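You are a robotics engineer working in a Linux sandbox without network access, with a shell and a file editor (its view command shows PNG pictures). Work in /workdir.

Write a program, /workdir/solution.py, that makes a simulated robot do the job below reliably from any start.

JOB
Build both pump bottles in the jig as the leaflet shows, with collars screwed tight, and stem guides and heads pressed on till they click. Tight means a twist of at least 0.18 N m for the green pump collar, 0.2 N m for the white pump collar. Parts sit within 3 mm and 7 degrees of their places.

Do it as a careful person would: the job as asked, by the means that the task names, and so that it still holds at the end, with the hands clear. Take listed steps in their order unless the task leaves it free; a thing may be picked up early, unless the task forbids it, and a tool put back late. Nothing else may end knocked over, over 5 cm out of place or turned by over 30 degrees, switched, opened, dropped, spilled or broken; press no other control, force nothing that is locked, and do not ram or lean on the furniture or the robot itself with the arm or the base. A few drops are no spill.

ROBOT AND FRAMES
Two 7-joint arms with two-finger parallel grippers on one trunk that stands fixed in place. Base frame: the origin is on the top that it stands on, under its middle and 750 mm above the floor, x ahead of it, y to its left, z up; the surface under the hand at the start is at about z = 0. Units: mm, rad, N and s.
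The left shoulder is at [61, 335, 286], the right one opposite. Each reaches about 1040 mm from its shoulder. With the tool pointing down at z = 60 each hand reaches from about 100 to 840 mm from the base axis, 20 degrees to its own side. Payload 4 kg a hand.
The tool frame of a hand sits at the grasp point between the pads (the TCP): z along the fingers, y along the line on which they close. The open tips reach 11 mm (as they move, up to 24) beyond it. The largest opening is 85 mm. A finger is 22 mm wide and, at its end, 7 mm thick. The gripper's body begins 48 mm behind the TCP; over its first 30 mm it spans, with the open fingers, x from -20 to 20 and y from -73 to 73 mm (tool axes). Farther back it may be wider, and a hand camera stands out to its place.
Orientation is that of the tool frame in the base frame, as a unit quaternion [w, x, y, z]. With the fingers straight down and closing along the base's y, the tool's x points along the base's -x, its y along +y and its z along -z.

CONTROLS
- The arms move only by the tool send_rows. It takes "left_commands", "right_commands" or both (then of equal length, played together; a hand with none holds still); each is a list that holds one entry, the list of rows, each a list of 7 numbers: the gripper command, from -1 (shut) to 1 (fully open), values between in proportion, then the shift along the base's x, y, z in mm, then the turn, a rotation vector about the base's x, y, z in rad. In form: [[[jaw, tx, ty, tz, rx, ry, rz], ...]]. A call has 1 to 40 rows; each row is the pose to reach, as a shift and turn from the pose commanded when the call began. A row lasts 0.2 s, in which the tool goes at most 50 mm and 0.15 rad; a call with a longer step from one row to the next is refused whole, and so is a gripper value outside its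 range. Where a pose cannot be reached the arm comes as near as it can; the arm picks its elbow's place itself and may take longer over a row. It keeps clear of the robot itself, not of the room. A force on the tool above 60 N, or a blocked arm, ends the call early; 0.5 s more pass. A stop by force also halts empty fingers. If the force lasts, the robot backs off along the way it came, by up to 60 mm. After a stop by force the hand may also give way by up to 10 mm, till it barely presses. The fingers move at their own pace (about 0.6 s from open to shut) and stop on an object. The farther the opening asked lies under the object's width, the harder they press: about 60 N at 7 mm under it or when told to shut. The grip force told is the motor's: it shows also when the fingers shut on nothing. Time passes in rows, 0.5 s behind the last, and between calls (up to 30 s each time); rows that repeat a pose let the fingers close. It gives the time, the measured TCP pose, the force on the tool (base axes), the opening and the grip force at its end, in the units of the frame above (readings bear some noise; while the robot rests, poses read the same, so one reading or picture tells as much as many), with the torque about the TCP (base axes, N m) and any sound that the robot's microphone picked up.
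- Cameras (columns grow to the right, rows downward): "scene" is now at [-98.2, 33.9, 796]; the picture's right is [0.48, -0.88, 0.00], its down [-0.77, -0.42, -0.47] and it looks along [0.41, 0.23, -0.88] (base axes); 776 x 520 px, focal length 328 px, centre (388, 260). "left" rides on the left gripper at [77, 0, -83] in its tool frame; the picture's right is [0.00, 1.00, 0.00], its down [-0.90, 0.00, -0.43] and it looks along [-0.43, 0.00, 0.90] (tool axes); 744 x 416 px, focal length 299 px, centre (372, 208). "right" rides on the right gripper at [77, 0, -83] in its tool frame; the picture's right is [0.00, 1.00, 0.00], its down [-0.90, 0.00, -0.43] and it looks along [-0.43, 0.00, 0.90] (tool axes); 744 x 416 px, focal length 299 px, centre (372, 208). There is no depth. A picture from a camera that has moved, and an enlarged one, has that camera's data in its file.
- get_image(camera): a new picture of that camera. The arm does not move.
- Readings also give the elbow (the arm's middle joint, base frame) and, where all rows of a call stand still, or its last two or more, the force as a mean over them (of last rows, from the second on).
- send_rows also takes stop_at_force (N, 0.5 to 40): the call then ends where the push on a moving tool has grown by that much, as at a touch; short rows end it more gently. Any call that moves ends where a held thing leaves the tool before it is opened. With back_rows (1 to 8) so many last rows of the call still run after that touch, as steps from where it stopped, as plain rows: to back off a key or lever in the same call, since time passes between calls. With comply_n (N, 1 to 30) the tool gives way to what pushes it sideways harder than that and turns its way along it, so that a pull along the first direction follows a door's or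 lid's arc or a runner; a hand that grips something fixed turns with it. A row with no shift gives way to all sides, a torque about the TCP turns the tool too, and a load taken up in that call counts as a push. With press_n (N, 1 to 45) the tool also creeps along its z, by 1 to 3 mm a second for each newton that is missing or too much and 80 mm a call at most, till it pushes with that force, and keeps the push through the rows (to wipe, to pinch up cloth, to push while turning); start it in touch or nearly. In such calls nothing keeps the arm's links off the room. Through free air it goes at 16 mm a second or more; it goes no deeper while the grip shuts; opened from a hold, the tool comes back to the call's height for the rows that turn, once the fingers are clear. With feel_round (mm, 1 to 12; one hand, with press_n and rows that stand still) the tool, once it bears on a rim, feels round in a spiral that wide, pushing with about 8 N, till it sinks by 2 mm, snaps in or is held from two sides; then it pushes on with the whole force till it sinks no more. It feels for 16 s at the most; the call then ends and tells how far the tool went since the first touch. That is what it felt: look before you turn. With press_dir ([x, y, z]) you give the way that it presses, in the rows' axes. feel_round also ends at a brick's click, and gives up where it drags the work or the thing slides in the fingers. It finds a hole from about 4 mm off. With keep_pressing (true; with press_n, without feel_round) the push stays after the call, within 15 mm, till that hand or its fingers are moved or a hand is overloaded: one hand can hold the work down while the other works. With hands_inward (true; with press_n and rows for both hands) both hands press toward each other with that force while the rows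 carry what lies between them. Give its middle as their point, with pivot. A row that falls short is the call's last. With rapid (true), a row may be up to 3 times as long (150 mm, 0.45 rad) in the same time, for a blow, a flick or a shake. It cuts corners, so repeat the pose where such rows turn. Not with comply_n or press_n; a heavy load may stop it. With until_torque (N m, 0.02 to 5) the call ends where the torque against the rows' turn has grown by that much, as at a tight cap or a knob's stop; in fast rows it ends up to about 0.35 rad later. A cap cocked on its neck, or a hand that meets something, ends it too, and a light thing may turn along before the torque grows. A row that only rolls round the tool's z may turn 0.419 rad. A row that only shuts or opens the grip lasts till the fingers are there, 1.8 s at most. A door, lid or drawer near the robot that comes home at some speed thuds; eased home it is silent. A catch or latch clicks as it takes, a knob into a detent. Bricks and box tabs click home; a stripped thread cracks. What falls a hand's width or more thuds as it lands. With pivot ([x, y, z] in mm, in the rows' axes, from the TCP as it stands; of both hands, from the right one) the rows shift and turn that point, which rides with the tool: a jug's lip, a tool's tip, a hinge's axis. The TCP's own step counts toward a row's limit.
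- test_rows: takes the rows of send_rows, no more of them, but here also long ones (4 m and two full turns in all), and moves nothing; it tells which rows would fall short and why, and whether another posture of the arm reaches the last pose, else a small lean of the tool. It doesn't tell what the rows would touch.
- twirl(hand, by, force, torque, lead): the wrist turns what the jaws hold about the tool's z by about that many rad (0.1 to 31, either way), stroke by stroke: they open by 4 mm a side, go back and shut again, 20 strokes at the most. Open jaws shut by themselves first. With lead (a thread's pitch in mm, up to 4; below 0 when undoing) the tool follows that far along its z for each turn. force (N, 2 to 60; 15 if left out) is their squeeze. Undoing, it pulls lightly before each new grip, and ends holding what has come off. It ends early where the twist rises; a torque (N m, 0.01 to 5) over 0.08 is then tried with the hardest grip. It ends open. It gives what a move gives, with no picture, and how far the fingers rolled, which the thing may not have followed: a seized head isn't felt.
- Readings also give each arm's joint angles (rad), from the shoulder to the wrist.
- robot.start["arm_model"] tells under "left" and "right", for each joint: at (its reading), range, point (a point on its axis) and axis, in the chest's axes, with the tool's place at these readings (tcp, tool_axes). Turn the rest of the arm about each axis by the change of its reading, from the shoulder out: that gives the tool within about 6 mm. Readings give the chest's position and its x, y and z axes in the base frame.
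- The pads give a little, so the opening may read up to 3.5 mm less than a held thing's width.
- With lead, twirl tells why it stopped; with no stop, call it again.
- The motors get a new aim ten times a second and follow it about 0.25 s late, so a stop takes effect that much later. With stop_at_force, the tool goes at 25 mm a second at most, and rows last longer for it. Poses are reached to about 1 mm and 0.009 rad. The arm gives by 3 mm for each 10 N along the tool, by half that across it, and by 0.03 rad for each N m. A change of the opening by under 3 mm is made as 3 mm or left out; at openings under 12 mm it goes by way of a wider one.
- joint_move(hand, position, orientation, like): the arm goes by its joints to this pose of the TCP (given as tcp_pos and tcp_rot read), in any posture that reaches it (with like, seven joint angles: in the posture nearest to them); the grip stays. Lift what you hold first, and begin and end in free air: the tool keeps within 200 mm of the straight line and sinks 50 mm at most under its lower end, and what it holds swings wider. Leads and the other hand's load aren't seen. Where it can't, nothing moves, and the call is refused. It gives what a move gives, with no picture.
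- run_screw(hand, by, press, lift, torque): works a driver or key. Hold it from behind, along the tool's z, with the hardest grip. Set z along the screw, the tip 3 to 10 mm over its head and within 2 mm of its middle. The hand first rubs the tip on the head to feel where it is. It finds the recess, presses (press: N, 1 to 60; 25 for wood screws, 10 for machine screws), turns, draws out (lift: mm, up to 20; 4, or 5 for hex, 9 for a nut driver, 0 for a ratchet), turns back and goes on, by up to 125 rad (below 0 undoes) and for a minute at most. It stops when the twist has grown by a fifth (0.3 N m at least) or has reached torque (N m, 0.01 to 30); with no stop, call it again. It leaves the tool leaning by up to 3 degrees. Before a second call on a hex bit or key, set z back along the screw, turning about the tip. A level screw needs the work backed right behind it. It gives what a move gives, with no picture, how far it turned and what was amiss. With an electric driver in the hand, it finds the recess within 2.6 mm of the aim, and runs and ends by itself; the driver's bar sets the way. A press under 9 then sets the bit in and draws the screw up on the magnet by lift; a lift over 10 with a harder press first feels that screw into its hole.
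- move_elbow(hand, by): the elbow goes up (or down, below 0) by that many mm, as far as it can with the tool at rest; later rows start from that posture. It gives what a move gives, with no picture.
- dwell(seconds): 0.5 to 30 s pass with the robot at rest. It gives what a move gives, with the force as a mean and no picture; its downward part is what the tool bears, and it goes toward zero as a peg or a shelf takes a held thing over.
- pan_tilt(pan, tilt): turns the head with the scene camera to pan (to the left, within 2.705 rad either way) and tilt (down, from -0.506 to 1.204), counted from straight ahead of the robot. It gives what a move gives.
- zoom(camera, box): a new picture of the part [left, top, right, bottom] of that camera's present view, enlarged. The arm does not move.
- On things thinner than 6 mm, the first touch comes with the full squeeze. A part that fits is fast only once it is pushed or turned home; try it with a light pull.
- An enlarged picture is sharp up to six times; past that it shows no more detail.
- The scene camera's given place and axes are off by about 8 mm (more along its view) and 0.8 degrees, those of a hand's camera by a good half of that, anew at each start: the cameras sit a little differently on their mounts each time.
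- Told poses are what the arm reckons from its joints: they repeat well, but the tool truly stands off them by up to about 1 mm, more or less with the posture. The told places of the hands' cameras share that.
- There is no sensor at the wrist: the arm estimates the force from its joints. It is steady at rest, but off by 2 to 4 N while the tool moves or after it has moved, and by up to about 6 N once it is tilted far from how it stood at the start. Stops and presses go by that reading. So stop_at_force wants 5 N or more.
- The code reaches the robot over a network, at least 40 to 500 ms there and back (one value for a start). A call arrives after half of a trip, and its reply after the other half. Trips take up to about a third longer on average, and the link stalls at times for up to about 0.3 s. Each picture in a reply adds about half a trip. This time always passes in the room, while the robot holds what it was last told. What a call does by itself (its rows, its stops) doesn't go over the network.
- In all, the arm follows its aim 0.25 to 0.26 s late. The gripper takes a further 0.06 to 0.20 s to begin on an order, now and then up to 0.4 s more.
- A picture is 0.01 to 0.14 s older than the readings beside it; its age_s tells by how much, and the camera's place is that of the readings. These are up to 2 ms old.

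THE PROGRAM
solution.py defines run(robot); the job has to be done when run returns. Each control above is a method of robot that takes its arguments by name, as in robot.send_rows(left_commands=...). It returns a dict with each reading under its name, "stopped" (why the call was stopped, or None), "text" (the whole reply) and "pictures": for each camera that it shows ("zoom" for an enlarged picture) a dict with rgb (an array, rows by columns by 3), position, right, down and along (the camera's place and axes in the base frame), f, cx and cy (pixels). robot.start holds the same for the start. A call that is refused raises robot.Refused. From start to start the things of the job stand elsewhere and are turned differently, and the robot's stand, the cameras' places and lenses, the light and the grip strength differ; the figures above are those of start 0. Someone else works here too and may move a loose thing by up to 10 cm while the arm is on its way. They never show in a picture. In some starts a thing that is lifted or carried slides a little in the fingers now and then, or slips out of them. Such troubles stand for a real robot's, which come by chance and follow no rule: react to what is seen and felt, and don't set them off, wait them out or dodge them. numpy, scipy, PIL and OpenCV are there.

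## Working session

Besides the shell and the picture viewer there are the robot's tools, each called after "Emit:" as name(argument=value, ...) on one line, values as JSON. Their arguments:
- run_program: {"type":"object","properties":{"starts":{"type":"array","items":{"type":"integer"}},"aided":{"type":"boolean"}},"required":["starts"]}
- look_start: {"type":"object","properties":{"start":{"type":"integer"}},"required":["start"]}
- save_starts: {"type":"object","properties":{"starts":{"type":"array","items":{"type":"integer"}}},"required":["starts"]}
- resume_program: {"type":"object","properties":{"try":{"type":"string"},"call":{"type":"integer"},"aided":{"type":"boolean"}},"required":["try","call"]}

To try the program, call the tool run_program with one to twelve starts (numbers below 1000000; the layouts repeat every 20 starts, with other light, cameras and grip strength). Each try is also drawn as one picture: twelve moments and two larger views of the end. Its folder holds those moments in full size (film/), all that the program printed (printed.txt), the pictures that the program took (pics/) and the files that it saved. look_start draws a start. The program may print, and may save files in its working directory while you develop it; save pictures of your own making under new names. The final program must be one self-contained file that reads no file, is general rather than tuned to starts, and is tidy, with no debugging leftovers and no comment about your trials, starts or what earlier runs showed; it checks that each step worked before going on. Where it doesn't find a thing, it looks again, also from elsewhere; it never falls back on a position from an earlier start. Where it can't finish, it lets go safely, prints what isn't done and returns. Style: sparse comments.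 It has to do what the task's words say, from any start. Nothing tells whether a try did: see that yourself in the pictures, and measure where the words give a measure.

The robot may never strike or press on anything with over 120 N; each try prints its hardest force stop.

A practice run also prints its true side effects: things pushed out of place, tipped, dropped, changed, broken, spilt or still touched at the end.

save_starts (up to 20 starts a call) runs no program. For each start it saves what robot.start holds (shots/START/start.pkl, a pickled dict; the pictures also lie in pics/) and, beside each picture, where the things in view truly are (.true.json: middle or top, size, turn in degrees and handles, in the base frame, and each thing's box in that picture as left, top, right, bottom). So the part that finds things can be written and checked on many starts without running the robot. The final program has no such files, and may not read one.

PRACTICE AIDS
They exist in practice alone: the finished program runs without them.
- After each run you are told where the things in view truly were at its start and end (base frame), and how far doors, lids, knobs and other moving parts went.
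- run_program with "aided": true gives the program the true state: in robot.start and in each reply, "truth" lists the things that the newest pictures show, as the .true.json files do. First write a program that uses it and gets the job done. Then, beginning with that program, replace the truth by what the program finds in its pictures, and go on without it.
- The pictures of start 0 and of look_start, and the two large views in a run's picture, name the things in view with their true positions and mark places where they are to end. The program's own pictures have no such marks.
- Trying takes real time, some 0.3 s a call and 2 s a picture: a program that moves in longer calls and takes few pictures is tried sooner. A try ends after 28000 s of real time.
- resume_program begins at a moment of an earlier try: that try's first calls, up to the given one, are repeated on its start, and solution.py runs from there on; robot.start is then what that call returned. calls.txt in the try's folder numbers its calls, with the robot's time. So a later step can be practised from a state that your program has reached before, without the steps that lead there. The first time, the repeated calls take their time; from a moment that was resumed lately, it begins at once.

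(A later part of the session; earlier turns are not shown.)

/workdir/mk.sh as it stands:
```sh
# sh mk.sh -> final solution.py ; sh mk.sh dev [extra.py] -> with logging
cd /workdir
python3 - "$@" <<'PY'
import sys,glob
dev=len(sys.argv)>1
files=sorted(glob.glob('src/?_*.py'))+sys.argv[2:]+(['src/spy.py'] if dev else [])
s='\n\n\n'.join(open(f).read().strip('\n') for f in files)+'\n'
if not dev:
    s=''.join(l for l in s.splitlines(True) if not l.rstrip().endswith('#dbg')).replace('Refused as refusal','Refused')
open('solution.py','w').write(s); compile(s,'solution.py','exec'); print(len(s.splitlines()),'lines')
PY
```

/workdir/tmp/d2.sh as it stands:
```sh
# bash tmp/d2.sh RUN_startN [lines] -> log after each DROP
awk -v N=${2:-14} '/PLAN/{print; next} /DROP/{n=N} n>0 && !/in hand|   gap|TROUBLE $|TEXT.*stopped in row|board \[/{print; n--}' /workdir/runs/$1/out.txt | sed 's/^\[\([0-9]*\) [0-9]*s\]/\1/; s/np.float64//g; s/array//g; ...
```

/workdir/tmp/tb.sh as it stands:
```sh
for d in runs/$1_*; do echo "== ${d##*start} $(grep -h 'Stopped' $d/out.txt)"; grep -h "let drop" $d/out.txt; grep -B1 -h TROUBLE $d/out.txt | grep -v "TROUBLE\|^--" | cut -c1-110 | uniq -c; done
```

```bash
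cd /workdir && cut -c1-420 tmp/o1.txt tmp/o2.txt | sed 's/np.float64//g; s/array//g; s/ s0.0//g'; pgrep -fa "tmp.dry" | head
```

```text
100 tidied 11 | boR 2.4 s0.3 | boR 2.0 s0.8 | chR 2.0 s0.5 | chR 2.7 s0.8 | baR 3.9 | baR 3.2 | spL 3.6 s0.3 | spR 0.8 | piL 3.5 s0.3 | piR 0.9 | coR 8.2 | coR 0.3 | guR 3.1 s0.2 | guR 2.3 s0.2 | heR 2.7 s0.2 | heR 0.3 106
121 tidied 1 | boL 1.2 | boL 0.4 | chL 1.1 | chL 0.9 | baL 3.3 | baR 3.8 | spR 0.6 | spR 4.4 s1.6 | piR 0.2 | piR 0.2 | coR 1.4 s0.3 ASIDE[237. -90.] | coR 1.1 s0.2 | coR 0.2 | guR 1.5 s0.2 | guR 0.9 | heL 1.7 | heL 1.1n 86
143 tidied 5 | boL 1.6 s0.3 | boL 1.0 s0.2 | chL 3.1 | chL 2.0 | baR 4.5 | baR 3.3 | spR 0.9 s0.3 | spL 6.3 s1.1 | piR 1.4 s0.3 | piR 0.3 | coL 1.6 s0.2 | coL 0.9 s0.2 | guR 2.2 s0.2 | guR 1.0 | heL 2.0 | heL 1.3 96
105 tidied 12 | boR 2.4 s0.8 | boR 1.3 s0.5 | chR 1.5 s0.3 | chL 1.4 | baL 3.2 | baL 3.3 | spL 0.3 | spL 0.3 | piL 0.3 | piL 0.1 | coL 1.5 s0.2 | coL 0.6 | guL 1.1 | guL 1.0 | heL 0.9 | heL 0.5 110
106 tidied 8 | boR 2.0 s0.5 | boL 1.0 | chL 1.0 | chL 0.9 | baL 3.4 | baR 3.9 | spR 0.2 | spR 4.5 s1.3 | piR 0.2 | piL 3.9 s1.1 | coL 1.5 s0.3 ASIDE[378. -90.] | coL 0.5 | coL 0.2 | guL 1.1 | guL 1.0 | heL 0.7 | heL 0.5 94
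128 coR 1.8 ASIDE[438. 210.] | tidied 23 | boR 1.2 s0.5 | boL 1.6 s0.3 | chL 1.1 | chL 1.1 | baL 3.2 | baR 3.8 | spR 0.2 | spR 9.6 s1.6n | piR 0.2 | piR 4.4 s1.1 | coR 0.3 | coR 1.5 s0.3 ASIDE[218. -90.] | coR 1.0 s0.2 | guR 1.1 | guR 1.0 | heR 0.6 | heR 0.6 95
150 SHOVEr 2.0 [-95.   0.] y1.0 | tidied 30 | boL 1.1 | boL 0.5 | chL 1.1 | chL 1.0 | baL 3.9 | baR 3.9 | spR 0.9 s0.3 | spL 4.3 s1.1 | piL 0.3 | piR 5.6 s1.3 | coL 1.1 | coL 1.4 ASIDE[238. -40.] | coL 0.4 | guL 1.1 | guL 1.8 s0.3 ASIDE[338. -40.] | guL 1.2 | heL 0.7 | heL 3.0 103
111 coR 2.7 s0.2 ASIDE[218. -70.] | guR 2.0 ASIDE[438. 230.] | tidied 6 | boR 1.3 s0.5 | boL 1.0 | chL 1.1 | chL 0.9 | baL 3.2 | baR 3.8 | spR 0.2 | spR 3.4 s1.3 | piR 0.2 | piR 0.2 | coR 2.6 s0.2 | coR 0.9 s0.2 | guR 2.2 s0.5 ASIDE[338. -90.] | guR 2.0 s0.2 | guR 1.4 s0.2 | heR 0.4 | heR 0.3 99
132 tidied 18 | boR 2.4 s0.5 | boL 1.8 s0.3 | chR 2.6 s0.5 | chR 2.7 s0.8 | baR 3.8 | baR 3.2 | spL 3.2 s0.3 | spR 6.0 s1.3 | piL 3.3 s0.3 | piR 0.8 | coR 7.3 | coR 0.3 | guL 6.5 s0.2 | guR 1.6 | heR 5.4 s0.2 | heR 1.2 ASIDE[378. -70.] | heR 0.9 s0.2 120
117 coL 2.3 ASIDE[438. 210.] | tidied 3 | boL 0.8 | boL 1.3 s0.5 | chL 1.1 | chL 1.4 s0.3 | baL 3.6 | baR 3.8 | spR 0.2 | spR 0.2 | piR 0.2 | piR 0.2 | coR 0.4 | coR 0.2 | guR 1.0 | guR 0.9 | heR 0.5 | heR 0.3 102
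```

```bash
cd /workdir && sh mk.sh dev && rm -rf dev/src_035 && cp -r src dev/src_035
```

```text
2404 lines
```

Emit:
run_program(starts=[402,404,409,412,413,414,415,416,417,418,419,420], aided=true)

```text
start 402: the program ran to its end; ended at 609 s after 240 calls; force stops 0; side effects: none; picture: runs/035_start402/film.png
truly, at the start (base frame, mm): empty blue bottle middle [233.0, 429.0, 67.0], turned -110.0 degrees; pump chamber middle [427.0, 471.0, 78.0], turned -11.0 degrees; valve ball middle [252.0, 85.0, 17.0], turned 0.0 degrees; pump spring middle [240.0, 145.0, 7.0], turned 0.0 degrees; pump piston middle [451.0, -24.0, 27.0], turned -95.0 degrees; empty brown bottle middle [376.0, 510.0, 67.0], turned 167.0 degrees; pump chamber middle [414.0, 403.0, 78.0], turned -11.0 degrees; valve ball middle [252.0, 25.0, 17.0], turned 0.0 degrees; pump spring middle [234.0, -15.0, 15.0], turned -153.0 degrees; pump piston middle [332.0, 25.0, 35.0], turned 0.0 degrees; green pump collar middle [372.0, 25.0, 15.0], turned 0.0 degrees; green stem guide middle [421.0, 39.0, 12.0], turned -15.0 degrees; green spout head middle [365.0, -25.0, 11.0], turned 157.0 degrees; white pump collar middle [370.0, 129.0, 14.0], turned -23.0 degrees; white stem guide middle [304.0, 96.0, 12.0], turned 142.0 degrees; white spout head middle [452.0, 97.0, 23.0], turned -90.0 degrees
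truly, at the end (base frame, mm): empty blue bottle middle [278.0, 296.0, 69.0], turned -137.0 degrees; pump chamber middle [278.0, 203.0, 80.0], turned -28.0 degrees; valve ball middle [256.0, 132.0, 5.0], turned 9.0 degrees; pump spring middle [240.0, 145.0, 7.0], turned 0.0 degrees; pump piston middle [451.0, -24.0, 27.0], turned -95.0 degrees; empty brown bottle middle [278.0, 204.0, 69.0], turned 141.0 degrees; pump chamber middle [278.0, 297.0, 80.0], turned -26.0 degrees; pump spring middle [234.0, -15.0, 15.0], turned -153.0 degrees; pump piston middle [333.0, 25.0, 35.0], turned 0.0 degrees; green pump collar middle [373.0, 25.0, 15.0], turned 0.0 degrees; green stem guide middle [422.0, 39.0, 12.0], turned -15.0 degrees; green spout head middle [365.0, -25.0, 11.0], turned 157.0 degrees; white pump collar middle [418.0, 250.0, 9.0], turned -9.0 degrees; white stem guide middle [305.0, 96.0, 12.0], turned 142.0 degrees; white spout head middle [453.0, 97.0, 23.0], turned -90.0 degrees
Not done on the brown bottle: ball, spring, piston, collar, guide, head, tightening the collar.
[241 609s] cpu 224

start 404: the program ran to its end; ended at 1346 s after 605 calls; force stops 0; side effects: none; picture: runs/035_start404/film.png
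truly, at the start (base frame, mm): empty blue bottle middle [230.0, 406.0, 67.0], turned -128.0 degrees; pump chamber middle [406.0, 486.0, 78.0], turned 2.0 degrees; valve ball middle [252.0, 85.0, 17.0], turned 0.0 degrees; pump spring middle [327.0, 49.0, 21.0], turned -125.0 degrees; pump piston middle [344.0, -21.0, 27.0], turned 175.0 degrees; empty brown bottle middle [338.0, 513.0, 67.0], turned 85.0 degrees; pump chamber middle [409.0, 417.0, 78.0], turned 2.0 degrees; valve ball middle [252.0, 25.0, 17.0], turned 0.0 degrees; pump spring middle [395.0, 38.0, 21.0], turned -92.0 degrees; pump piston middle [249.0, 115.0, 33.0], turned -92.0 degrees; green pump collar middle [300.0, 129.0, 13.0], turned -173.0 degrees; green stem guide middle [371.0, 114.0, 12.0], turned 86.0 degrees; green spout head middle [452.0, 37.0, 23.0], turned -90.0 degrees; white pump collar middle [308.0, -7.0, 14.0], turned 2.0 degrees; white stem guide middle [395.0, -18.0, 6.0], turned 32.0 degrees; white spout head middle [452.0, 97.0, 23.0], turned -90.0 degrees
truly, at the end (base frame, mm): empty blue bottle middle [278.0, 297.0, 69.0], turned -113.0 degrees; pump chamber middle [278.0, 203.0, 79.0], turned -14.0 degrees; valve ball middle [278.0, 203.0, 89.0], turned -10.0 degrees; pump spring middle [278.0, 203.0, 105.0], turned -121.0 degrees; pump piston middle [278.0, 203.0, 141.0], turned 156.0 degrees; empty brown bottle middle [278.0, 203.0, 69.0], turned 56.0 degrees; pump chamber middle [278.0, 298.0, 79.0], turned 4.0 degrees; valve ball middle [278.0, 298.0, 89.0], turned 21.0 degrees; pump spring middle [279.0, 296.0, 104.0], turned -80.0 degrees; pump piston middle [278.0, 298.0, 140.0], turned -95.0 degrees; green pump collar middle [278.0, 297.0, 124.0],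 turned -20.0 degrees; green stem guide middle [278.0, 298.0, 140.0], turned 87.0 degrees; green spout head middle [278.0, 310.0, 170.0], turned -90.0 degrees; white pump collar middle [278.0, 203.0, 124.0], turned 154.0 degrees; white stem guide middle [278.0, 203.0, 140.0], turned -25.0 degrees; white spout head middle [278.0, 216.0, 170.0], turned -90.0 degrees
Both pumps are built.
[606 1346s] cpu 265

start 409: the program ran to its end; ended at 1331 s after 616 calls; force stops 0; side effects: none; picture: runs/035_start409/film.png
truly, at the start (base frame, mm): empty blue bottle middle [247.0, 389.0, 67.0], turned 93.0 degrees; pump chamber middle [429.0, 489.0, 78.0], turned 1.0 degrees; valve ball middle [252.0, 85.0, 17.0], turned 0.0 degrees; pump spring middle [413.0, 74.0, 21.0], turned -19.0 degrees; pump piston middle [360.0, 127.0, 27.0], turned -153.0 degrees; empty brown bottle middle [279.0, 469.0, 67.0], turned -12.0 degrees; pump chamber middle [430.0, 419.0, 78.0], turned 1.0 degrees; valve ball middle [252.0, 25.0, 17.0], turned 0.0 degrees; pump spring middle [231.0, 59.0, 21.0], turned -47.0 degrees; pump piston middle [273.0, -13.0, 27.0], turned 150.0 degrees; green pump collar middle [372.0, 25.0, 15.0], turned 0.0 degrees; green stem guide middle [294.0, 126.0, 11.0], turned 167.0 degrees; green spout head middle [311.0, 36.0, 17.0], turned -1.0 degrees; white pump collar middle [372.0, 85.0, 15.0], turned 0.0 degrees; white stem guide middle [351.0, -26.0, 6.0], turned -101.0 degrees; white spout head middle [452.0, 97.0, 23.0], turned -90.0 degrees
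truly, at the end (base frame, mm): empty blue bottle middle [279.0, 297.0, 69.0], turned 110.0 degrees; pump chamber middle [278.0, 203.0, 79.0], turned -14.0 degrees; pump spring middle [278.0, 296.0, 104.0], turned -23.0 degrees; pump piston middle [279.0, 296.0, 140.0], turned -147.0 degrees; empty brown bottle middle [278.0, 203.0, 69.0], turned -44.0 degrees; pump chamber middle [278.0, 296.0, 79.0], turned -5.0 degrees; green pump collar middle [279.0, 297.0, 124.0], turned -153.0 degrees; green stem guide middle [278.0, 296.0, 140.0], turned -169.0 degrees; green spout head middle [279.0, 308.0, 170.0], turned -89.0 degrees; white pump collar middle [278.0, 203.0, 124.0], turned 147.0 degrees; white stem guide middle [278.0, 203.0, 140.0], turned -116.0 degrees; white spout head middle [277.0, 215.0, 170.0], turned -90.0 degrees
Both pumps are built.
[617 1331s] cpu 269

start 412: the program ran to its end; ended at 1333 s after 626 calls; force stops 0; side effects: none; picture: runs/035_start412/film.png
truly, at the start (base frame, mm): empty blue bottle middle [235.0, 394.0, 67.0], turned -26.0 degrees; pump chamber middle [310.0, 471.0, 78.0], turned -5.0 degrees; pump spring middle [249.0, 63.0, 21.0], turned -125.0 degrees; pump piston middle [307.0, 16.0, 33.0], turned -52.0 degrees; empty brown bottle middle [244.0, 492.0, 67.0], turned -51.0 degrees; pump chamber middle [304.0, 401.0, 78.0], turned -5.0 degrees; pump spring middle [268.0, 138.0, 7.0], turned -8.0 degrees; pump piston middle [136.0, 128.0, 27.0], turned -18.0 degrees; green pump collar middle [245.0, -22.0, 9.0], turned 48.0 degrees; green stem guide middle [156.0, -25.0, 6.0], turned -116.0 degrees; green spout head middle [204.0, 47.0, 17.0], turned -71.0 degrees; white pump collar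 middle [309.0, 62.0, 15.0], turned -170.0 degrees; white stem guide middle [319.0, -28.0, 6.0], turned 25.0 degrees; white spout head middle [323.0, 124.0, 17.0], turned -62.0 degrees; pump leaflet middle [539.0, 121.0, 133.0], turned -76.0 degrees; dust cap middle [295.0, -248.0, 112.0], turned 40.0 degrees
truly, at the end (base frame, mm): empty blue bottle middle [177.0, 298.0, 69.0], turned -5.0 degrees; pump chamber middle [177.0, 203.0, 79.0], turned 18.0 degrees; pump spring middle [178.0, 299.0, 104.0], turned -134.0 degrees; pump piston middle [178.0, 203.0, 140.0], turned -74.0 degrees; empty brown bottle middle [177.0, 204.0, 69.0], turned -144.0 degrees; pump chamber middle [178.0, 298.0, 79.0], turned 25.0 degrees; pump spring middle [178.0, 203.0, 104.0], turned -24.0 degrees; green pump collar middle [177.0, 298.0, 124.0], turned -16.0 degrees; green stem guide middle [178.0, 298.0, 140.0], turned -26.0 degrees; green spout head middle [178.0, 310.0, 170.0], turned -90.0 degrees; white pump collar middle [177.0, 204.0, 124.0], turned 18.0 degrees; white stem guide middle [177.0, 203.0, 140.0], turned 26.0 degrees; white spout head middle [178.0, 216.0, 170.0], turned -89.0 degrees
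truly, parts that move: black spray button slides from 0 (shut) to 6 (open) mm: -0 at the start, -0 to -0 on the way, -0 at the end; green pump head slides from 0 (shut) to 11 (open) mm: -0 at the start, -0 to -0 on the way, -0 at the end; green pump swivel turns from 0 (shut) to 90 (open) degrees: 0 at the start, 0 to 0 on the way, 0 at the end; pink spray button slides from 0 (shut) to 6 (open) mm: -0 at the start, -0 to -0 on the way, -0 at the end
Both pumps are built.
[627 1333s] cpu 275

start 413: the program ran to its end; ended at 1190 s after 569 calls; force stops 0; side effects: none; picture: runs/035_start413/film.png
truly, at the start (base frame, mm): empty blue bottle middle [310.0, 413.0, 67.0], turned -108.0 degrees; pump chamber middle [395.0, 495.0, 78.0], turned 2.0 degrees; valve ball middle [252.0, 85.0, 17.0], turned 0.0 degrees; pump spring middle [316.0, 61.0, 21.0], turned 133.0 degrees; pump piston middle [247.0, 145.0, 22.0], turned 63.0 degrees; empty brown bottle middle [227.0, 495.0, 67.0], turned -98.0 degrees; pump chamber middle [397.0, 425.0, 78.0], turned 2.0 degrees; valve ball middle [252.0, 25.0, 17.0], turned 0.0 degrees; pump spring middle [362.0, 121.0, 21.0], turned 17.0 degrees; pump piston middle [283.0, -12.0, 27.0], turned -108.0 degrees; green pump collar middle [335.0, -18.0, 9.0], turned -26.0 degrees; green stem guide middle [404.0, -22.0, 6.0], turned -162.0 degrees; green spout head middle [452.0, 37.0, 23.0], turned -90.0 degrees; white pump collar middle [368.0, 32.0, 15.0], turned 168.0 degrees; white stem guide middle [412.0, 25.0, 12.0], turned 0.0 degrees; white spout head middle [452.0, 97.0, 23.0], turned -90.0 degrees
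truly, at the end (base frame, mm): empty blue bottle middle [278.0, 298.0, 69.0], turned -126.0 degrees; pump chamber middle [277.0, 202.0, 79.0], turned -37.0 degrees; valve ball middle [277.0, 202.0, 89.0], turned 42.0 degrees; pump spring middle [277.0, 203.0, 104.0], turned 125.0 degrees; pump piston middle [277.0, 203.0, 140.0], turned 113.0 degrees; empty brown bottle middle [277.0, 203.0, 69.0], turned -134.0 degrees; pump chamber middle [279.0, 298.0, 79.0], turned -17.0 degrees; pump spring middle [279.0, 297.0, 104.0], turned 72.0 degrees; green pump collar middle [278.0, 298.0, 124.0], turned 114.0 degrees; green stem guide middle [279.0, 298.0, 140.0], turned -162.0 degrees; green spout head middle [279.0, 310.0, 170.0], turned -90.0 degrees; white pump collar middle [277.0, 203.0, 124.0], turned -51.0 degrees; white stem guide middle [277.0, 202.0, 140.0], turned -1.0 degrees; white spout head middle [277.0, 215.0, 170.0], turned -90.0 degrees
Both pumps are built.
[570 1190s] cpu 249

start 414: the program ran to its end; ended at 1493 s after 527 calls; force stops 0; side effects: green pump ball on the floor; picture: runs/035_start414/film.png
truly, at the start (base frame, mm): empty blue bottle middle [415.0, 339.0, 61.0], turned 87.0 degrees; pump chamber middle [423.0, 485.0, 78.0], turned 0.0 degrees; valve ball middle [252.0, 85.0, 17.0], turned 0.0 degrees; pump spring middle [279.0, 4.0, 21.0], turned -102.0 degrees; pump piston middle [248.0, 52.0, 33.0], turned -66.0 degrees; empty brown bottle middle [323.0, 468.0, 67.0], turned 16.0 degrees; pump chamber middle [423.0, 415.0, 78.0], turned 0.0 degrees; valve ball middle [252.0, 25.0, 17.0], turned 0.0 degrees; pump spring middle [292.0, 85.0, 21.0], turned 0.0 degrees; pump piston middle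 [316.0, 144.0, 21.0], turned -143.0 degrees; green pump collar middle [323.0, 49.0, 15.0], turned -80.0 degrees; green stem guide middle [412.0, 85.0, 12.0], turned 0.0 degrees; green spout head middle [452.0, 37.0, 23.0], turned -90.0 degrees; white pump collar middle [363.0, 105.0, 15.0], turned -59.0 degrees; white stem guide middle [411.0, 128.0, 10.0], turned -86.0 degrees; white spout head middle [394.0, -20.0, 11.0], turned 94.0 degrees
truly, at the end (base frame, mm): empty blue bottle middle [278.0, 297.0, 69.0], turned -170.0 degrees; pump chamber middle [277.0, 203.0, 80.0], turned -105.0 degrees; valve ball middle [-414.0, 326.0, -745.0], turned 11.0 degrees; pump spring middle [279.0, 4.0, 21.0], turned -102.0 degrees; pump piston middle [248.0, 52.0, 33.0], turned -66.0 degrees; empty brown bottle middle [277.0, 203.0, 69.0], turned 94.0 degrees; pump chamber middle [278.0, 297.0, 80.0], turned 0.0 degrees; valve ball middle [278.0, 297.0, 89.0], turned -29.0 degrees; pump spring middle [292.0, 85.0, 21.0], turned 0.0 degrees; pump piston middle [316.0, 144.0, 21.0], turned -143.0 degrees; green pump collar middle [323.0, 49.0, 15.0], turned -80.0 degrees; green stem guide middle [412.0, 85.0, 12.0], turned 0.0 degrees; green spout head middle [452.0, 37.0, 23.0], turned -90.0 degrees; white pump collar middle [363.0, 105.0, 15.0], turned -59.0 degrees; white stem guide middle [411.0, 128.0, 10.0], turned -86.0 degrees; white spout head middle [394.0, -20.0, 11.0], turned 94.0 degrees
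Not done on the brown bottle: ball, spring, piston, collar, guide, head, tightening the collar.
[528 1493s] cpu 433

start 415: the program ran to its end; ended at 1272 s after 570 calls; force stops 0; side effects: none; picture: runs/035_start415/film.png
truly, at the start (base frame, mm): empty blue bottle middle [232.0, 415.0, 67.0], turned 94.0 degrees; pump chamber middle [356.0, 480.0, 78.0], turned -9.0 degrees; valve ball middle [252.0, 85.0, 17.0], turned 0.0 degrees; pump spring middle [236.0, 112.0, 21.0], turned 115.0 degrees; pump piston middle [302.0, -27.0, 27.0], turned 10.0 degrees; empty brown bottle middle [251.0, 510.0, 67.0], turned 78.0 degrees; pump chamber middle [345.0, 410.0, 78.0], turned -9.0 degrees; pump spring middle [322.0, 7.0, 21.0], turned -160.0 degrees; pump piston middle [375.0, 16.0, 33.0], turned 161.0 degrees; green pump collar middle [447.0, -22.0, 9.0], turned 155.0 degrees; green stem guide middle [412.0, 85.0, 12.0], turned 0.0 degrees; green spout head middle [452.0, 37.0, 23.0], turned -90.0 degrees; white pump collar middle [230.0, -19.0, 9.0], turned 53.0 degrees; white stem guide middle [420.0, 128.0, 10.0], turned -116.0 degrees; white spout head middle [332.0, 114.0, 17.0], turned -112.0 degrees; pump leaflet middle [623.0, 181.0, 133.0], turned -99.0 degrees
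truly, at the end (base frame, mm): empty blue bottle middle [278.0, 297.0, 69.0], turned 67.0 degrees; pump chamber middle [279.0, 203.0, 79.0], turned -30.0 degrees; valve ball middle [279.0, 203.0, 89.0], turned -17.0 degrees; pump spring middle [280.0, 297.0, 104.0], turned 99.0 degrees; empty brown bottle middle [279.0, 203.0, 69.0], turned 33.0 degrees; pump chamber middle [279.0, 297.0, 79.0], turned -24.0 degrees; pump spring middle [279.0, 202.0, 104.0], turned -142.0 degrees; pump piston middle [278.0, 297.0, 140.0], turned -119.0 degrees; green pump collar middle [278.0, 297.0, 124.0], turned 5.0 degrees; green stem guide middle [279.0, 297.0, 140.0], turned -15.0 degrees; green spout head middle [278.0, 309.0, 170.0], turned -90.0 degrees; white pump collar middle [279.0, 203.0, 124.0], turned -136.0 degrees; white stem guide middle [279.0, 203.0, 140.0], turned -125.0 degrees; white spout head middle [279.0, 215.0, 170.0], turned -90.0 degrees
truly, parts that move: black spray button slides from 0 (shut) to 6 (open) mm: -0 at the start, -0 to -0 on the way, -0 at the end
Both pumps are built.
[571 1271s] cpu 294

start 416: the program ran to its end; ended at 1267 s after 585 calls; force stops 0; side effects: none; picture: runs/035_start416/film.png
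truly, at the start (base frame, mm): empty blue bottle middle [235.0, 436.0, 64.0], turned 132.0 degrees; pump chamber middle [443.0, 481.0, 78.0], turned -5.0 degrees; valve ball middle [252.0, 85.0, 17.0], turned 0.0 degrees; pump spring middle [323.0, -9.0, 15.0], turned -167.0 degrees; pump piston middle [325.0, 55.0, 33.0], turned 71.0 degrees; empty brown bottle middle [377.0, 489.0, 67.0], turned 68.0 degrees; pump chamber middle [436.0, 412.0, 78.0], turned -5.0 degrees; valve ball middle [252.0, 25.0, 17.0], turned 0.0 degrees; pump spring middle [359.0, -15.0, 15.0], turned 4.0 degrees; pump piston middle [445.0, 101.0, 33.0], turned -169.0 degrees; green pump collar middle [405.0, 52.0, 15.0], turned -96.0 degrees; green stem guide middle [379.0, 128.0, 10.0], turned 88.0 degrees; green spout head middle [452.0, 37.0, 23.0], turned -90.0 degrees; white pump collar middle [308.0, 100.0, 15.0], turned 71.0 degrees; white stem guide middle [272.0, -27.0, 6.0], turned 170.0 degrees; white spout head middle [410.0, -32.0, 11.0], turned 116.0 degrees
truly, at the end (base frame, mm): empty blue bottle middle [278.0, 296.0, 69.0], turned 73.0 degrees; pump chamber middle [278.0, 204.0, 79.0], turned -34.0 degrees; empty brown bottle middle [278.0, 204.0, 69.0], turned 23.0 degrees; pump chamber middle [278.0, 296.0, 79.0], turned -4.0 degrees; green pump collar middle [278.0, 296.0, 124.0], turned 25.0 degrees; green stem guide middle [278.0, 296.0, 140.0], turned 73.0 degrees; green spout head middle [278.0, 308.0, 170.0], turned -91.0 degrees; white pump collar middle [278.0, 204.0, 124.0], turned -177.0 degrees; white stem guide middle [278.0, 204.0, 140.0], turned 157.0 degrees; white spout head middle [278.0, 216.0, 170.0], turned -90.0 degrees
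Both pumps are built.
[586 1266s] cpu 242

start 417: the program ran to its end; ended at 1198 s after 578 calls; force stops 0; side effects: none; picture: runs/035_start417/film.png
truly, at the start (base frame, mm): empty blue bottle middle [280.0, 423.0, 67.0], turned -5.0 degrees; pump chamber middle [430.0, 483.0, 78.0], turned -5.0 degrees; valve ball middle [252.0, 85.0, 17.0], turned 0.0 degrees; pump spring middle [290.0, -25.0, 15.0], turned -103.0 degrees; pump piston middle [338.0, 54.0, 33.0], turned -86.0 degrees; empty brown bottle middle [335.0, 492.0, 67.0], turned -5.0 degrees; pump chamber middle [424.0, 413.0, 78.0], turned -5.0 degrees; valve ball middle [252.0, 25.0, 17.0], turned 0.0 degrees; pump spring middle [245.0, 53.0, 21.0], turned 25.0 degrees; pump piston middle [301.0, 37.0, 33.0], turned -54.0 degrees; green pump collar middle [337.0, -25.0, 9.0], turned 174.0 degrees; green stem guide middle [373.0, 57.0, 12.0], turned 169.0 degrees; green spout head middle [452.0, 37.0, 23.0], turned -90.0 degrees; white pump collar middle [334.0, 126.0, 14.0], turned -2.0 degrees; white stem guide middle [391.0, 117.0, 12.0], turned -69.0 degrees; white spout head middle [452.0, 97.0, 23.0], turned -90.0 degrees
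truly, at the end (base frame, mm): empty blue bottle middle [279.0, 297.0, 69.0], turned -16.0 degrees; pump chamber middle [278.0, 202.0, 79.0], turned -26.0 degrees; pump piston middle [279.0, 297.0, 140.0], turned -10.0 degrees; empty brown bottle middle [278.0, 202.0, 69.0], turned -25.0 degrees; pump chamber middle [279.0, 297.0, 79.0], turned -16.0 degrees; green pump collar middle [279.0, 297.0, 124.0], turned 27.0 degrees; green stem guide middle [279.0, 297.0, 140.0], turned 169.0 degrees; green spout head middle [279.0, 310.0, 170.0], turned -90.0 degrees; white pump collar middle [278.0, 202.0, 124.0], turned 81.0 degrees; white stem guide middle [278.0, 202.0, 140.0], turned -69.0 degrees; white spout head middle [278.0, 214.0, 171.0], turned -89.0 degrees
Both pumps are built.
[579 1198s] cpu 234

start 418: the program ran to its end; ended at 1249 s after 580 calls; force stops 0; side effects: none; picture: runs/035_start418/film.png
truly, at the start (base frame, mm): empty blue bottle middle [346.0, 406.0, 67.0], turned 176.0 degrees; pump chamber middle [412.0, 475.0, 78.0], turned -7.0 degrees; valve ball middle [245.0, 92.0, 17.0], turned 4.0 degrees; pump spring middle [298.0, 99.0, 21.0], turned -86.0 degrees; pump piston middle [403.0, -23.0, 27.0], turned -126.0 degrees; empty brown bottle middle [305.0, 515.0, 67.0], turned -150.0 degrees; pump chamber middle [404.0, 406.0, 78.0], turned -7.0 degrees; valve ball middle [249.0, 32.0, 17.0], turned 4.0 degrees; pump spring middle [452.0, -27.0, 15.0], turned -158.0 degrees; pump piston middle [302.0, 62.0, 33.0], turned -40.0 degrees; green pump collar middle [345.0, 54.0, 15.0], turned -10.0 degrees; green stem guide middle [289.0, 2.0, 10.0], turned 28.0 degrees; green spout head middle [448.0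, 58.0, 23.0], turned -86.0 degrees; white pump collar middle [337.0, 123.0, 15.0], turned -41.0 degrees; white stem guide middle [392.0, 98.0, 12.0], turned 69.0 degrees; white spout head middle [444.0, 118.0, 23.0], turned -86.0 degrees
truly, at the end (base frame, mm): empty blue bottle middle [278.0, 296.0, 69.0], turned 144.0 degrees; pump chamber middle [279.0, 202.0, 79.0], turned -19.0 degrees; valve ball middle [279.0, 202.0, 89.0], turned 21.0 degrees; pump spring middle [280.0, 203.0, 104.0], turned -72.0 degrees; empty brown bottle middle [279.0, 202.0, 69.0], turned 164.0 degrees; pump chamber middle [278.0, 296.0, 79.0], turned -23.0 degrees; pump spring middle [279.0, 297.0, 104.0], turned -71.0 degrees; pump piston middle [278.0, 296.0, 140.0], turned 14.0 degrees; green pump collar middle [278.0, 296.0, 124.0], turned 166.0 degrees; green stem guide middle [278.0, 296.0, 140.0], turned 40.0 degrees; green spout head middle [278.0, 308.0, 170.0], turned -90.0 degrees; white pump collar middle [279.0, 202.0, 124.0], turned 81.0 degrees; white stem guide middle [279.0, 202.0, 140.0], turned 69.0 degrees; white spout head middle [279.0, 214.0, 170.0], turned -90.0 degrees
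Both pumps are built.
[581 1249s] cpu 245

start 419: the program ran to its end; ended at 1199 s after 539 calls; force stops 0; side effects: none; picture: runs/035_start419/film.png
truly, at the start (base frame, mm): empty blue bottle middle [238.0, 424.0, 67.0], turned -7.0 degrees; pump chamber middle [390.0, 478.0, 78.0], turned -7.0 degrees; valve ball middle [252.0, 85.0, 17.0], turned 0.0 degrees; pump spring middle [325.0, -14.0, 15.0], turned 59.0 degrees; pump piston middle [337.0, 127.0, 27.0], turned 39.0 degrees; empty brown bottle middle [234.0, 508.0, 67.0], turned -25.0 degrees; pump chamber middle [382.0, 408.0, 78.0], turned -7.0 degrees; valve ball middle [252.0, 25.0, 17.0], turned 0.0 degrees; pump spring middle [279.0, 69.0, 21.0], turned -128.0 degrees; pump piston middle [322.0, 58.0, 33.0], turned 148.0 degrees; green pump collar middle [372.0, 25.0, 15.0], turned 0.0 degrees; green stem guide middle [412.0, 85.0, 12.0], turned 0.0 degrees; green spout head middle [452.0, 37.0, 23.0], turned -90.0 degrees; white pump collar middle [372.0, 85.0, 15.0], turned 0.0 degrees; white stem guide middle [448.0, -23.0, 6.0], turned 114.0 degrees; white spout head middle [452.0, 97.0, 23.0], turned -90.0 degrees
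truly, at the end (base frame, mm): empty blue bottle middle [278.0, 298.0, 69.0], turned -39.0 degrees; pump chamber middle [278.0, 203.0, 79.0], turned -26.0 degrees; pump piston middle [278.0, 203.0, 141.0], turned 61.0 degrees; empty brown bottle middle [278.0, 203.0, 69.0], turned -85.0 degrees; pump chamber middle [278.0, 298.0, 79.0], turned -21.0 degrees; pump piston middle [278.0, 298.0, 140.0], turned -167.0 degrees; green pump collar middle [278.0, 298.0, 124.0], turned 163.0 degrees; green stem guide middle [278.0, 298.0, 140.0], turned 75.0 degrees; green spout head middle [278.0, 310.0, 170.0], turned -90.0 degrees; white pump collar middle [278.0, 203.0, 124.0], turned -176.0 degrees; white stem guide middle [278.0, 203.0, 140.0], turned 158.0 degrees; white spout head middle [278.0, 215.0, 170.0], turned -90.0 degrees
Both pumps are built.
[540 1199s] cpu 244

start 420: the program ran to its end; ended at 1234 s after 590 calls; force stops 0; side effects: none; picture: runs/035_start420/film.png
truly, at the start (base frame, mm): empty blue bottle middle [312.0, 334.0, 61.0], turned 77.0 degrees; pump chamber middle [323.0, 485.0, 78.0], turned 0.0 degrees; pump spring middle [273.0, 36.0, 21.0], turned 19.0 degrees; pump piston middle [216.0, 50.0, 33.0], turned 152.0 degrees; pump chamber middle [323.0, 415.0, 78.0], turned 0.0 degrees; pump spring middle [226.0, -14.0, 15.0], turned -84.0 degrees; pump piston middle [131.0, 119.0, 33.0], turned -24.0 degrees; green pump collar middle [312.0, -25.0, 9.0], turned 109.0 degrees; green stem guide middle [306.0, 98.0, 12.0], turned 3.0 degrees; green spout head middle [348.0, 52.0, 23.0], turned -87.0 degrees; white pump collar middle [266.0, 96.0, 15.0], turned 3.0 degrees; white stem guide middle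 [215.0, 110.0, 12.0], turned 175.0 degrees; white spout head middle [345.0, 112.0, 23.0], turned -87.0 degrees; pump leaflet middle [504.0, 186.0, 133.0], turned -87.0 degrees; dust cap middle [295.0, -248.0, 112.0], turned 40.0 degrees; black spray button middle [295.0, -248.0, 113.0], slid to -0.0 (shut 0.0, open 6.0)
truly, at the end (base frame, mm): empty blue bottle middle [177.0, 297.0, 69.0], turned 108.0 degrees; pump chamber middle [178.0, 204.0, 79.0], turned 45.0 degrees; empty brown bottle middle [178.0, 203.0, 69.0], turned 145.0 degrees; pump chamber middle [177.0, 298.0, 79.0], turned 13.0 degrees; green pump collar middle [177.0, 297.0, 124.0], turned 41.0 degrees; green stem guide middle [177.0, 298.0, 140.0], turned 63.0 degrees; green spout head middle [177.0, 310.0, 170.0], turned -90.0 degrees; white pump collar middle [178.0, 203.0, 124.0], turned 136.0 degrees; white stem guide middle [178.0, 204.0, 140.0], turned 177.0 degrees; white spout head middle [178.0, 216.0, 170.0], turned -90.0 degrees
truly, parts that move: black spray button slides from 0 (shut) to 6 (open) mm: -0 at the start, -0 to -0 on the way, -0 at the end; green pump head slides from 0 (shut) to 11 (open) mm: -0 at the start, -0 to -0 on the way, -0 at the end; pink spray button slides from 0 (shut) to 6 (open) mm: -0 at the start, -0 to -0 on the way, -0 at the end; white spray button slides from 0 (shut) to 6 (open) mm: -0 at the start, -0 to -0 on the way, -0 at the end
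Both pumps are built.
[591 1234s] cpu 286
```

```bash
cd /workdir; bash tmp/tb.sh 035 | cut -c1-330; for s in 402 414; do echo == $s; grep -n "ball\|TROUBLE\|TEXT\|strays" runs/035_start$s/out.txt | sed 's/np.float[0-9]*//g; s/array//g' | cut -c1-250 | head -30; python3 -m tmp.tr "ball" 035_start$s | cut -c1-120 | head -20; done
```

```text
== 402 Stopped: the ball will not go into the brown pump.
      1 the right arm was stopped on its way (stopped (right hand): the held thing left the tool; the commanded pose i
      6 the ball cannot be gripped
== 404 
== 409 
      1 the fingers met something on their way to the green collar
      1 the green collar is not where it was
== 412 
      1 the right hand did not get through (it fell short)
      1 the white head is not where it was
      1 the white head cannot be gripped
== 413 
== 414 Stopped: the ball cannot be found.
      2 the left arm was stopped on its way (stopped (left hand): the held thing left the tool; the commanded pose is 
      1 the None is not between the fingers
      1 the ball is not between the fingers
      3 the ball cannot be gripped
      1 the ball is not where it was
== 415 
      1 the piston is not between the fingers
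== 416 
== 417 
== 418 
== 419 
== 420 
      1 the green collar is not between the fingers
== 402
8:[19 51s] ball [252.39  25.09  13.1 ] 0.5621912956237793
9:[19 51s] ball [252.43  84.88  13.1 ] 0.7435249328613281
59:[150 361s] take ball left cost 3.2 slant 0.00 21.8 [252.05  25.77  13.1 ] [-0.34  0.67  0.   -0.   -0.    0.  ] 0.92
64:[164 380s]    bore ball 1.01
65:[171 395s] take ball right cost 3.9 slant 0.00 21.8 [252.95  85.15  13.1 ] [ 0.52  0.27 -0.   -0.    0.    0.  ] 1.0
67:[177 406s]    TEXT joint_move ['heard: thud', 'stopped (right hand): the held thing left the tool; the commanded pose is now the measured one']
69:[177 406s] TROUBLE 
72:[188 426s] ball [252.29  28.87  13.1 ] 0.10133056640624999
73:[188 426s] ball [253.28  87.85  13.1 ] 0.08994641304016113
74:[188 426s] strays [(([256.35, 131.49,  -0.  ]), (1.0)), (([223.55,  92.24,   0.  ]), (0.39)), (([455.18, 117.  ,   6.  ]), (0.3)), (([303.72, -11.77,  -0.  ]), (0.26)), (([154.48,  83.39,  -0.  ]), (0.23))]
75:[188 426s] found ball [256.35 131.49  -0.  ] [0. 0. 1.] 1.0
76:the ball cannot be gripped
77:[188 426s] TROUBLE 
80:[198 459s] ball [253.45  28.09  13.1 ] 0.06070747375488281
81:[198 459s] ball [253.47  87.61  13.1 ] 0.08022551536560057
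82:[198 459s] strays [(([256.48, 131.86,  -0.  ]), (1.0)), (([154.77,  84.  ,  -0.  ]), (0.28)), (([124.35,  71.03,  -0.  ]), (0.26)), (([304.62, -11.59,  -0.  ]), (0.24)), (([102.73,  68.38,  -0.  ]), (0.23))]
83:[198 459s] found ball [256.48 131.86  -0.  ] [0. 0. 1.] 1.0
84:the ball cannot be gripped
85:[198 459s] TROUBLE 
88:[208 492s] ball [253.67  28.08  13.1 ] 0.09148507118225097
89:[208 492s] ball [253.73  87.57  13.1 ] 0.08272747993469237
90:[208 492s] strays [(([256.14, 131.96,  -0.  ]), (1.0)), (([124.95,  70.99,  -0.  ]), (0.27)), (([154.23,  83.96,  -0.  ]), (0.26)), (([303.87, -11.37,  -0.  ]), (0.22)), (([218.87,  40.65,  -0.  ]), (0.22))]
91:[208 492s] found ball [256.14 131.96  -0.  ] [0. 0. 1.] 1.0
92:the ball cannot be gripped
93:[208 492s] TROUBLE 
96:[218 524s] ball [254.19  27.65  13.1 ] 0.05163354873657226
97:[218 524s] ball [254.5   86.98  13.1 ] 0.08740630149841308
98:[218 524s] strays [(([256.3 , 132.01,  -0.  ]), (1.0)), (([455.38, 117.71,   6.  ]), (0.27)), (([155.03,  83.81,  -0.  ]), (0.25)), (([303.99, -11.71,  -0.  ]), (0.24)), (([124.33,  70.78,  -0.  ]), (0.22))]
99:[218 524s] found ball [256.3  132.01  -0.  ] [0. 0. 1.] 1.0
100:the ball cannot be gripped
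035_start402
   valve ball [252.  85.  17.] 0 0.0 calls 0 - 173 n 174
   valve ball [252.  25.  17.] 0 0.0 calls 0 - 152 n 153
   valve ball [252.  25.  43.] 0 0.0 calls 153 - 153 n 1
   valve ball [278. 297.  89.] 15 13 calls 160 - 240 n 81
   valve ball [253.  85.  43.] 1 0.0 calls 174 - 174 n 1
   valve ball [256. 132.   5.] 5 9 calls 176 - 240 n 65
== 414
8:[19 45s] ball [252.19  25.55  13.1 ] 0.8074323654174804
9:[19 45s] ball [252.17  85.27  13.1 ] 0.9371865749359131
32:[50 174s]    TEXT joint_move ['heard: thud', 'stopped (left hand): the held thing left the tool; the commanded pose is now the measured one']
34:[50 174s] TROUBLE 
49:[106 331s]    TEXT joint_move ['heard: thud', 'stopped (left hand): the held thing left the tool; the commanded pose is now the measured one']
51:[106 331s] TROUBLE 
60:[137 428s] TROUBLE 
89:[240 666s] take ball left cost 3.5 slant 0.00 21.8 [252.23  25.06  13.1 ] [ 0.04 -0.49 -0.    0.    0.    0.  ] 1.0
94:[254 689s]    bore ball 1.01
95:[261 702s] take ball left cost 4.5 slant 0.00 21.8 [252.23  84.58  13.1 ] [ 0.06 -0.69  0.   -0.    0.    0.  ] 1.0
97:[266 711s]    TEXT send_rows ['heard: thud', 'stopped in row 5 (left hand): the held thing left the tool; the commanded pose is now the measured one']
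98:the ball is not between the fingers
99:[266 711s] TROUBLE 
100:[267 712s]    TEXT dwell ['heard: thud, thud']
103:[279 738s] ball [254.46  25.    13.1 ] 0.19312419891357424
104:[279 738s] ball [251.25  86.47  13.1 ] 0.10047416687011719
105:[279 738s] strays [(([334.02, -50.17,   0.  ]), (0.3)), (([344.95, -97.22,   0.  ]), (0.24)), (([153.91,  83.21,  -0.  ]), (0.21)), (([124.05,  70.34,  -0.  ]), (0.21)), (([134.04, -82.59,  -0.  ]), (0.2))]
108:[287 764s] ball [254.48  26.96  13.1 ] 0.10502152442932129
109:[287 764s] ball [255.06  85.69  13.1 ] 0.03507442474365234
110:[287 764s] strays [(([345.38, -97.77,   0.  ]), (0.25)), (([304.76, -13.5 ,  -0.  ]), (0.21)), (([396.33, -50.44,  -0.  ]), (0.19)), (([309.14, 200.06,  32.  ]), (0.19)), (([335.18, -51.64,  -0.  ]), (0.18))]
112:[297 790s] ball [252.14  25.06  13.1 ] 0.0
113:[297 790s] ball [254.22  89.04  13.1 ] 0.09580917358398437
114:[297 790s] strays [(([505.96,  97.61,  -0.  ]), (0.23)), (([214.66, 334.52,  -0.  ]), (0.19)), (([175.17, 111.56,  -0.  ]), (0.17)), (([214.98, 320.77,  -0.  ]), (0.17)), (([222.8,  94.3,  -0. ]), (0.15))]
117:[307 818s] ball [251.8   27.08  13.1 ] 0.12579994201660155
118:[307 818s] ball [250.59  85.19  13.1 ] 0.12366657257080078
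119:[307 818s] strays [(([293.44,  23.71,   6.  ]), (0.53)), (([ 189.65, -128.17,    0.  ]), (0.31)), (([344.56, -97.71,   0.  ]), (0.31)), (([154.4 ,  83.23,  -0.  ]), (0.22)), (([171.08, 207.41,  -0.  ]), (0.21))]
120:[307 818s] found ball [293.44  23.71   6.  ] [0. 0. 1.] 0.53
121:the ball cannot be gripped
122:[307 818s] TROUBLE 
125:[317 864s] ball [254.56  26.18  13.1 ] 0.09056010246276858
035_start414
   valve ball [252.  85.  17.] 0 0.0 calls 0 - 263 n 262
   valve ball [252.  25.  17.] 0 0.0 calls 0 - 242 n 241
   valve ball [252.  25.  42.] 0 0.0 calls 243 - 243 n 1
   valve ball [278. 297.  89.] 10 -29 calls 250 - 527 n 278
   valve ball [252.  85.  43.] 0 0.0 calls 264 - 264 n 1
   valve ball [-20. 183.   5.] 102 98 calls 265 - 265 n 1
   valve ball [-373.  311. -720.] 142 133 calls 266 - 266 n 1
   valve ball [-414.  326. -745.] 27 11 calls 267 - 527 n 261
```

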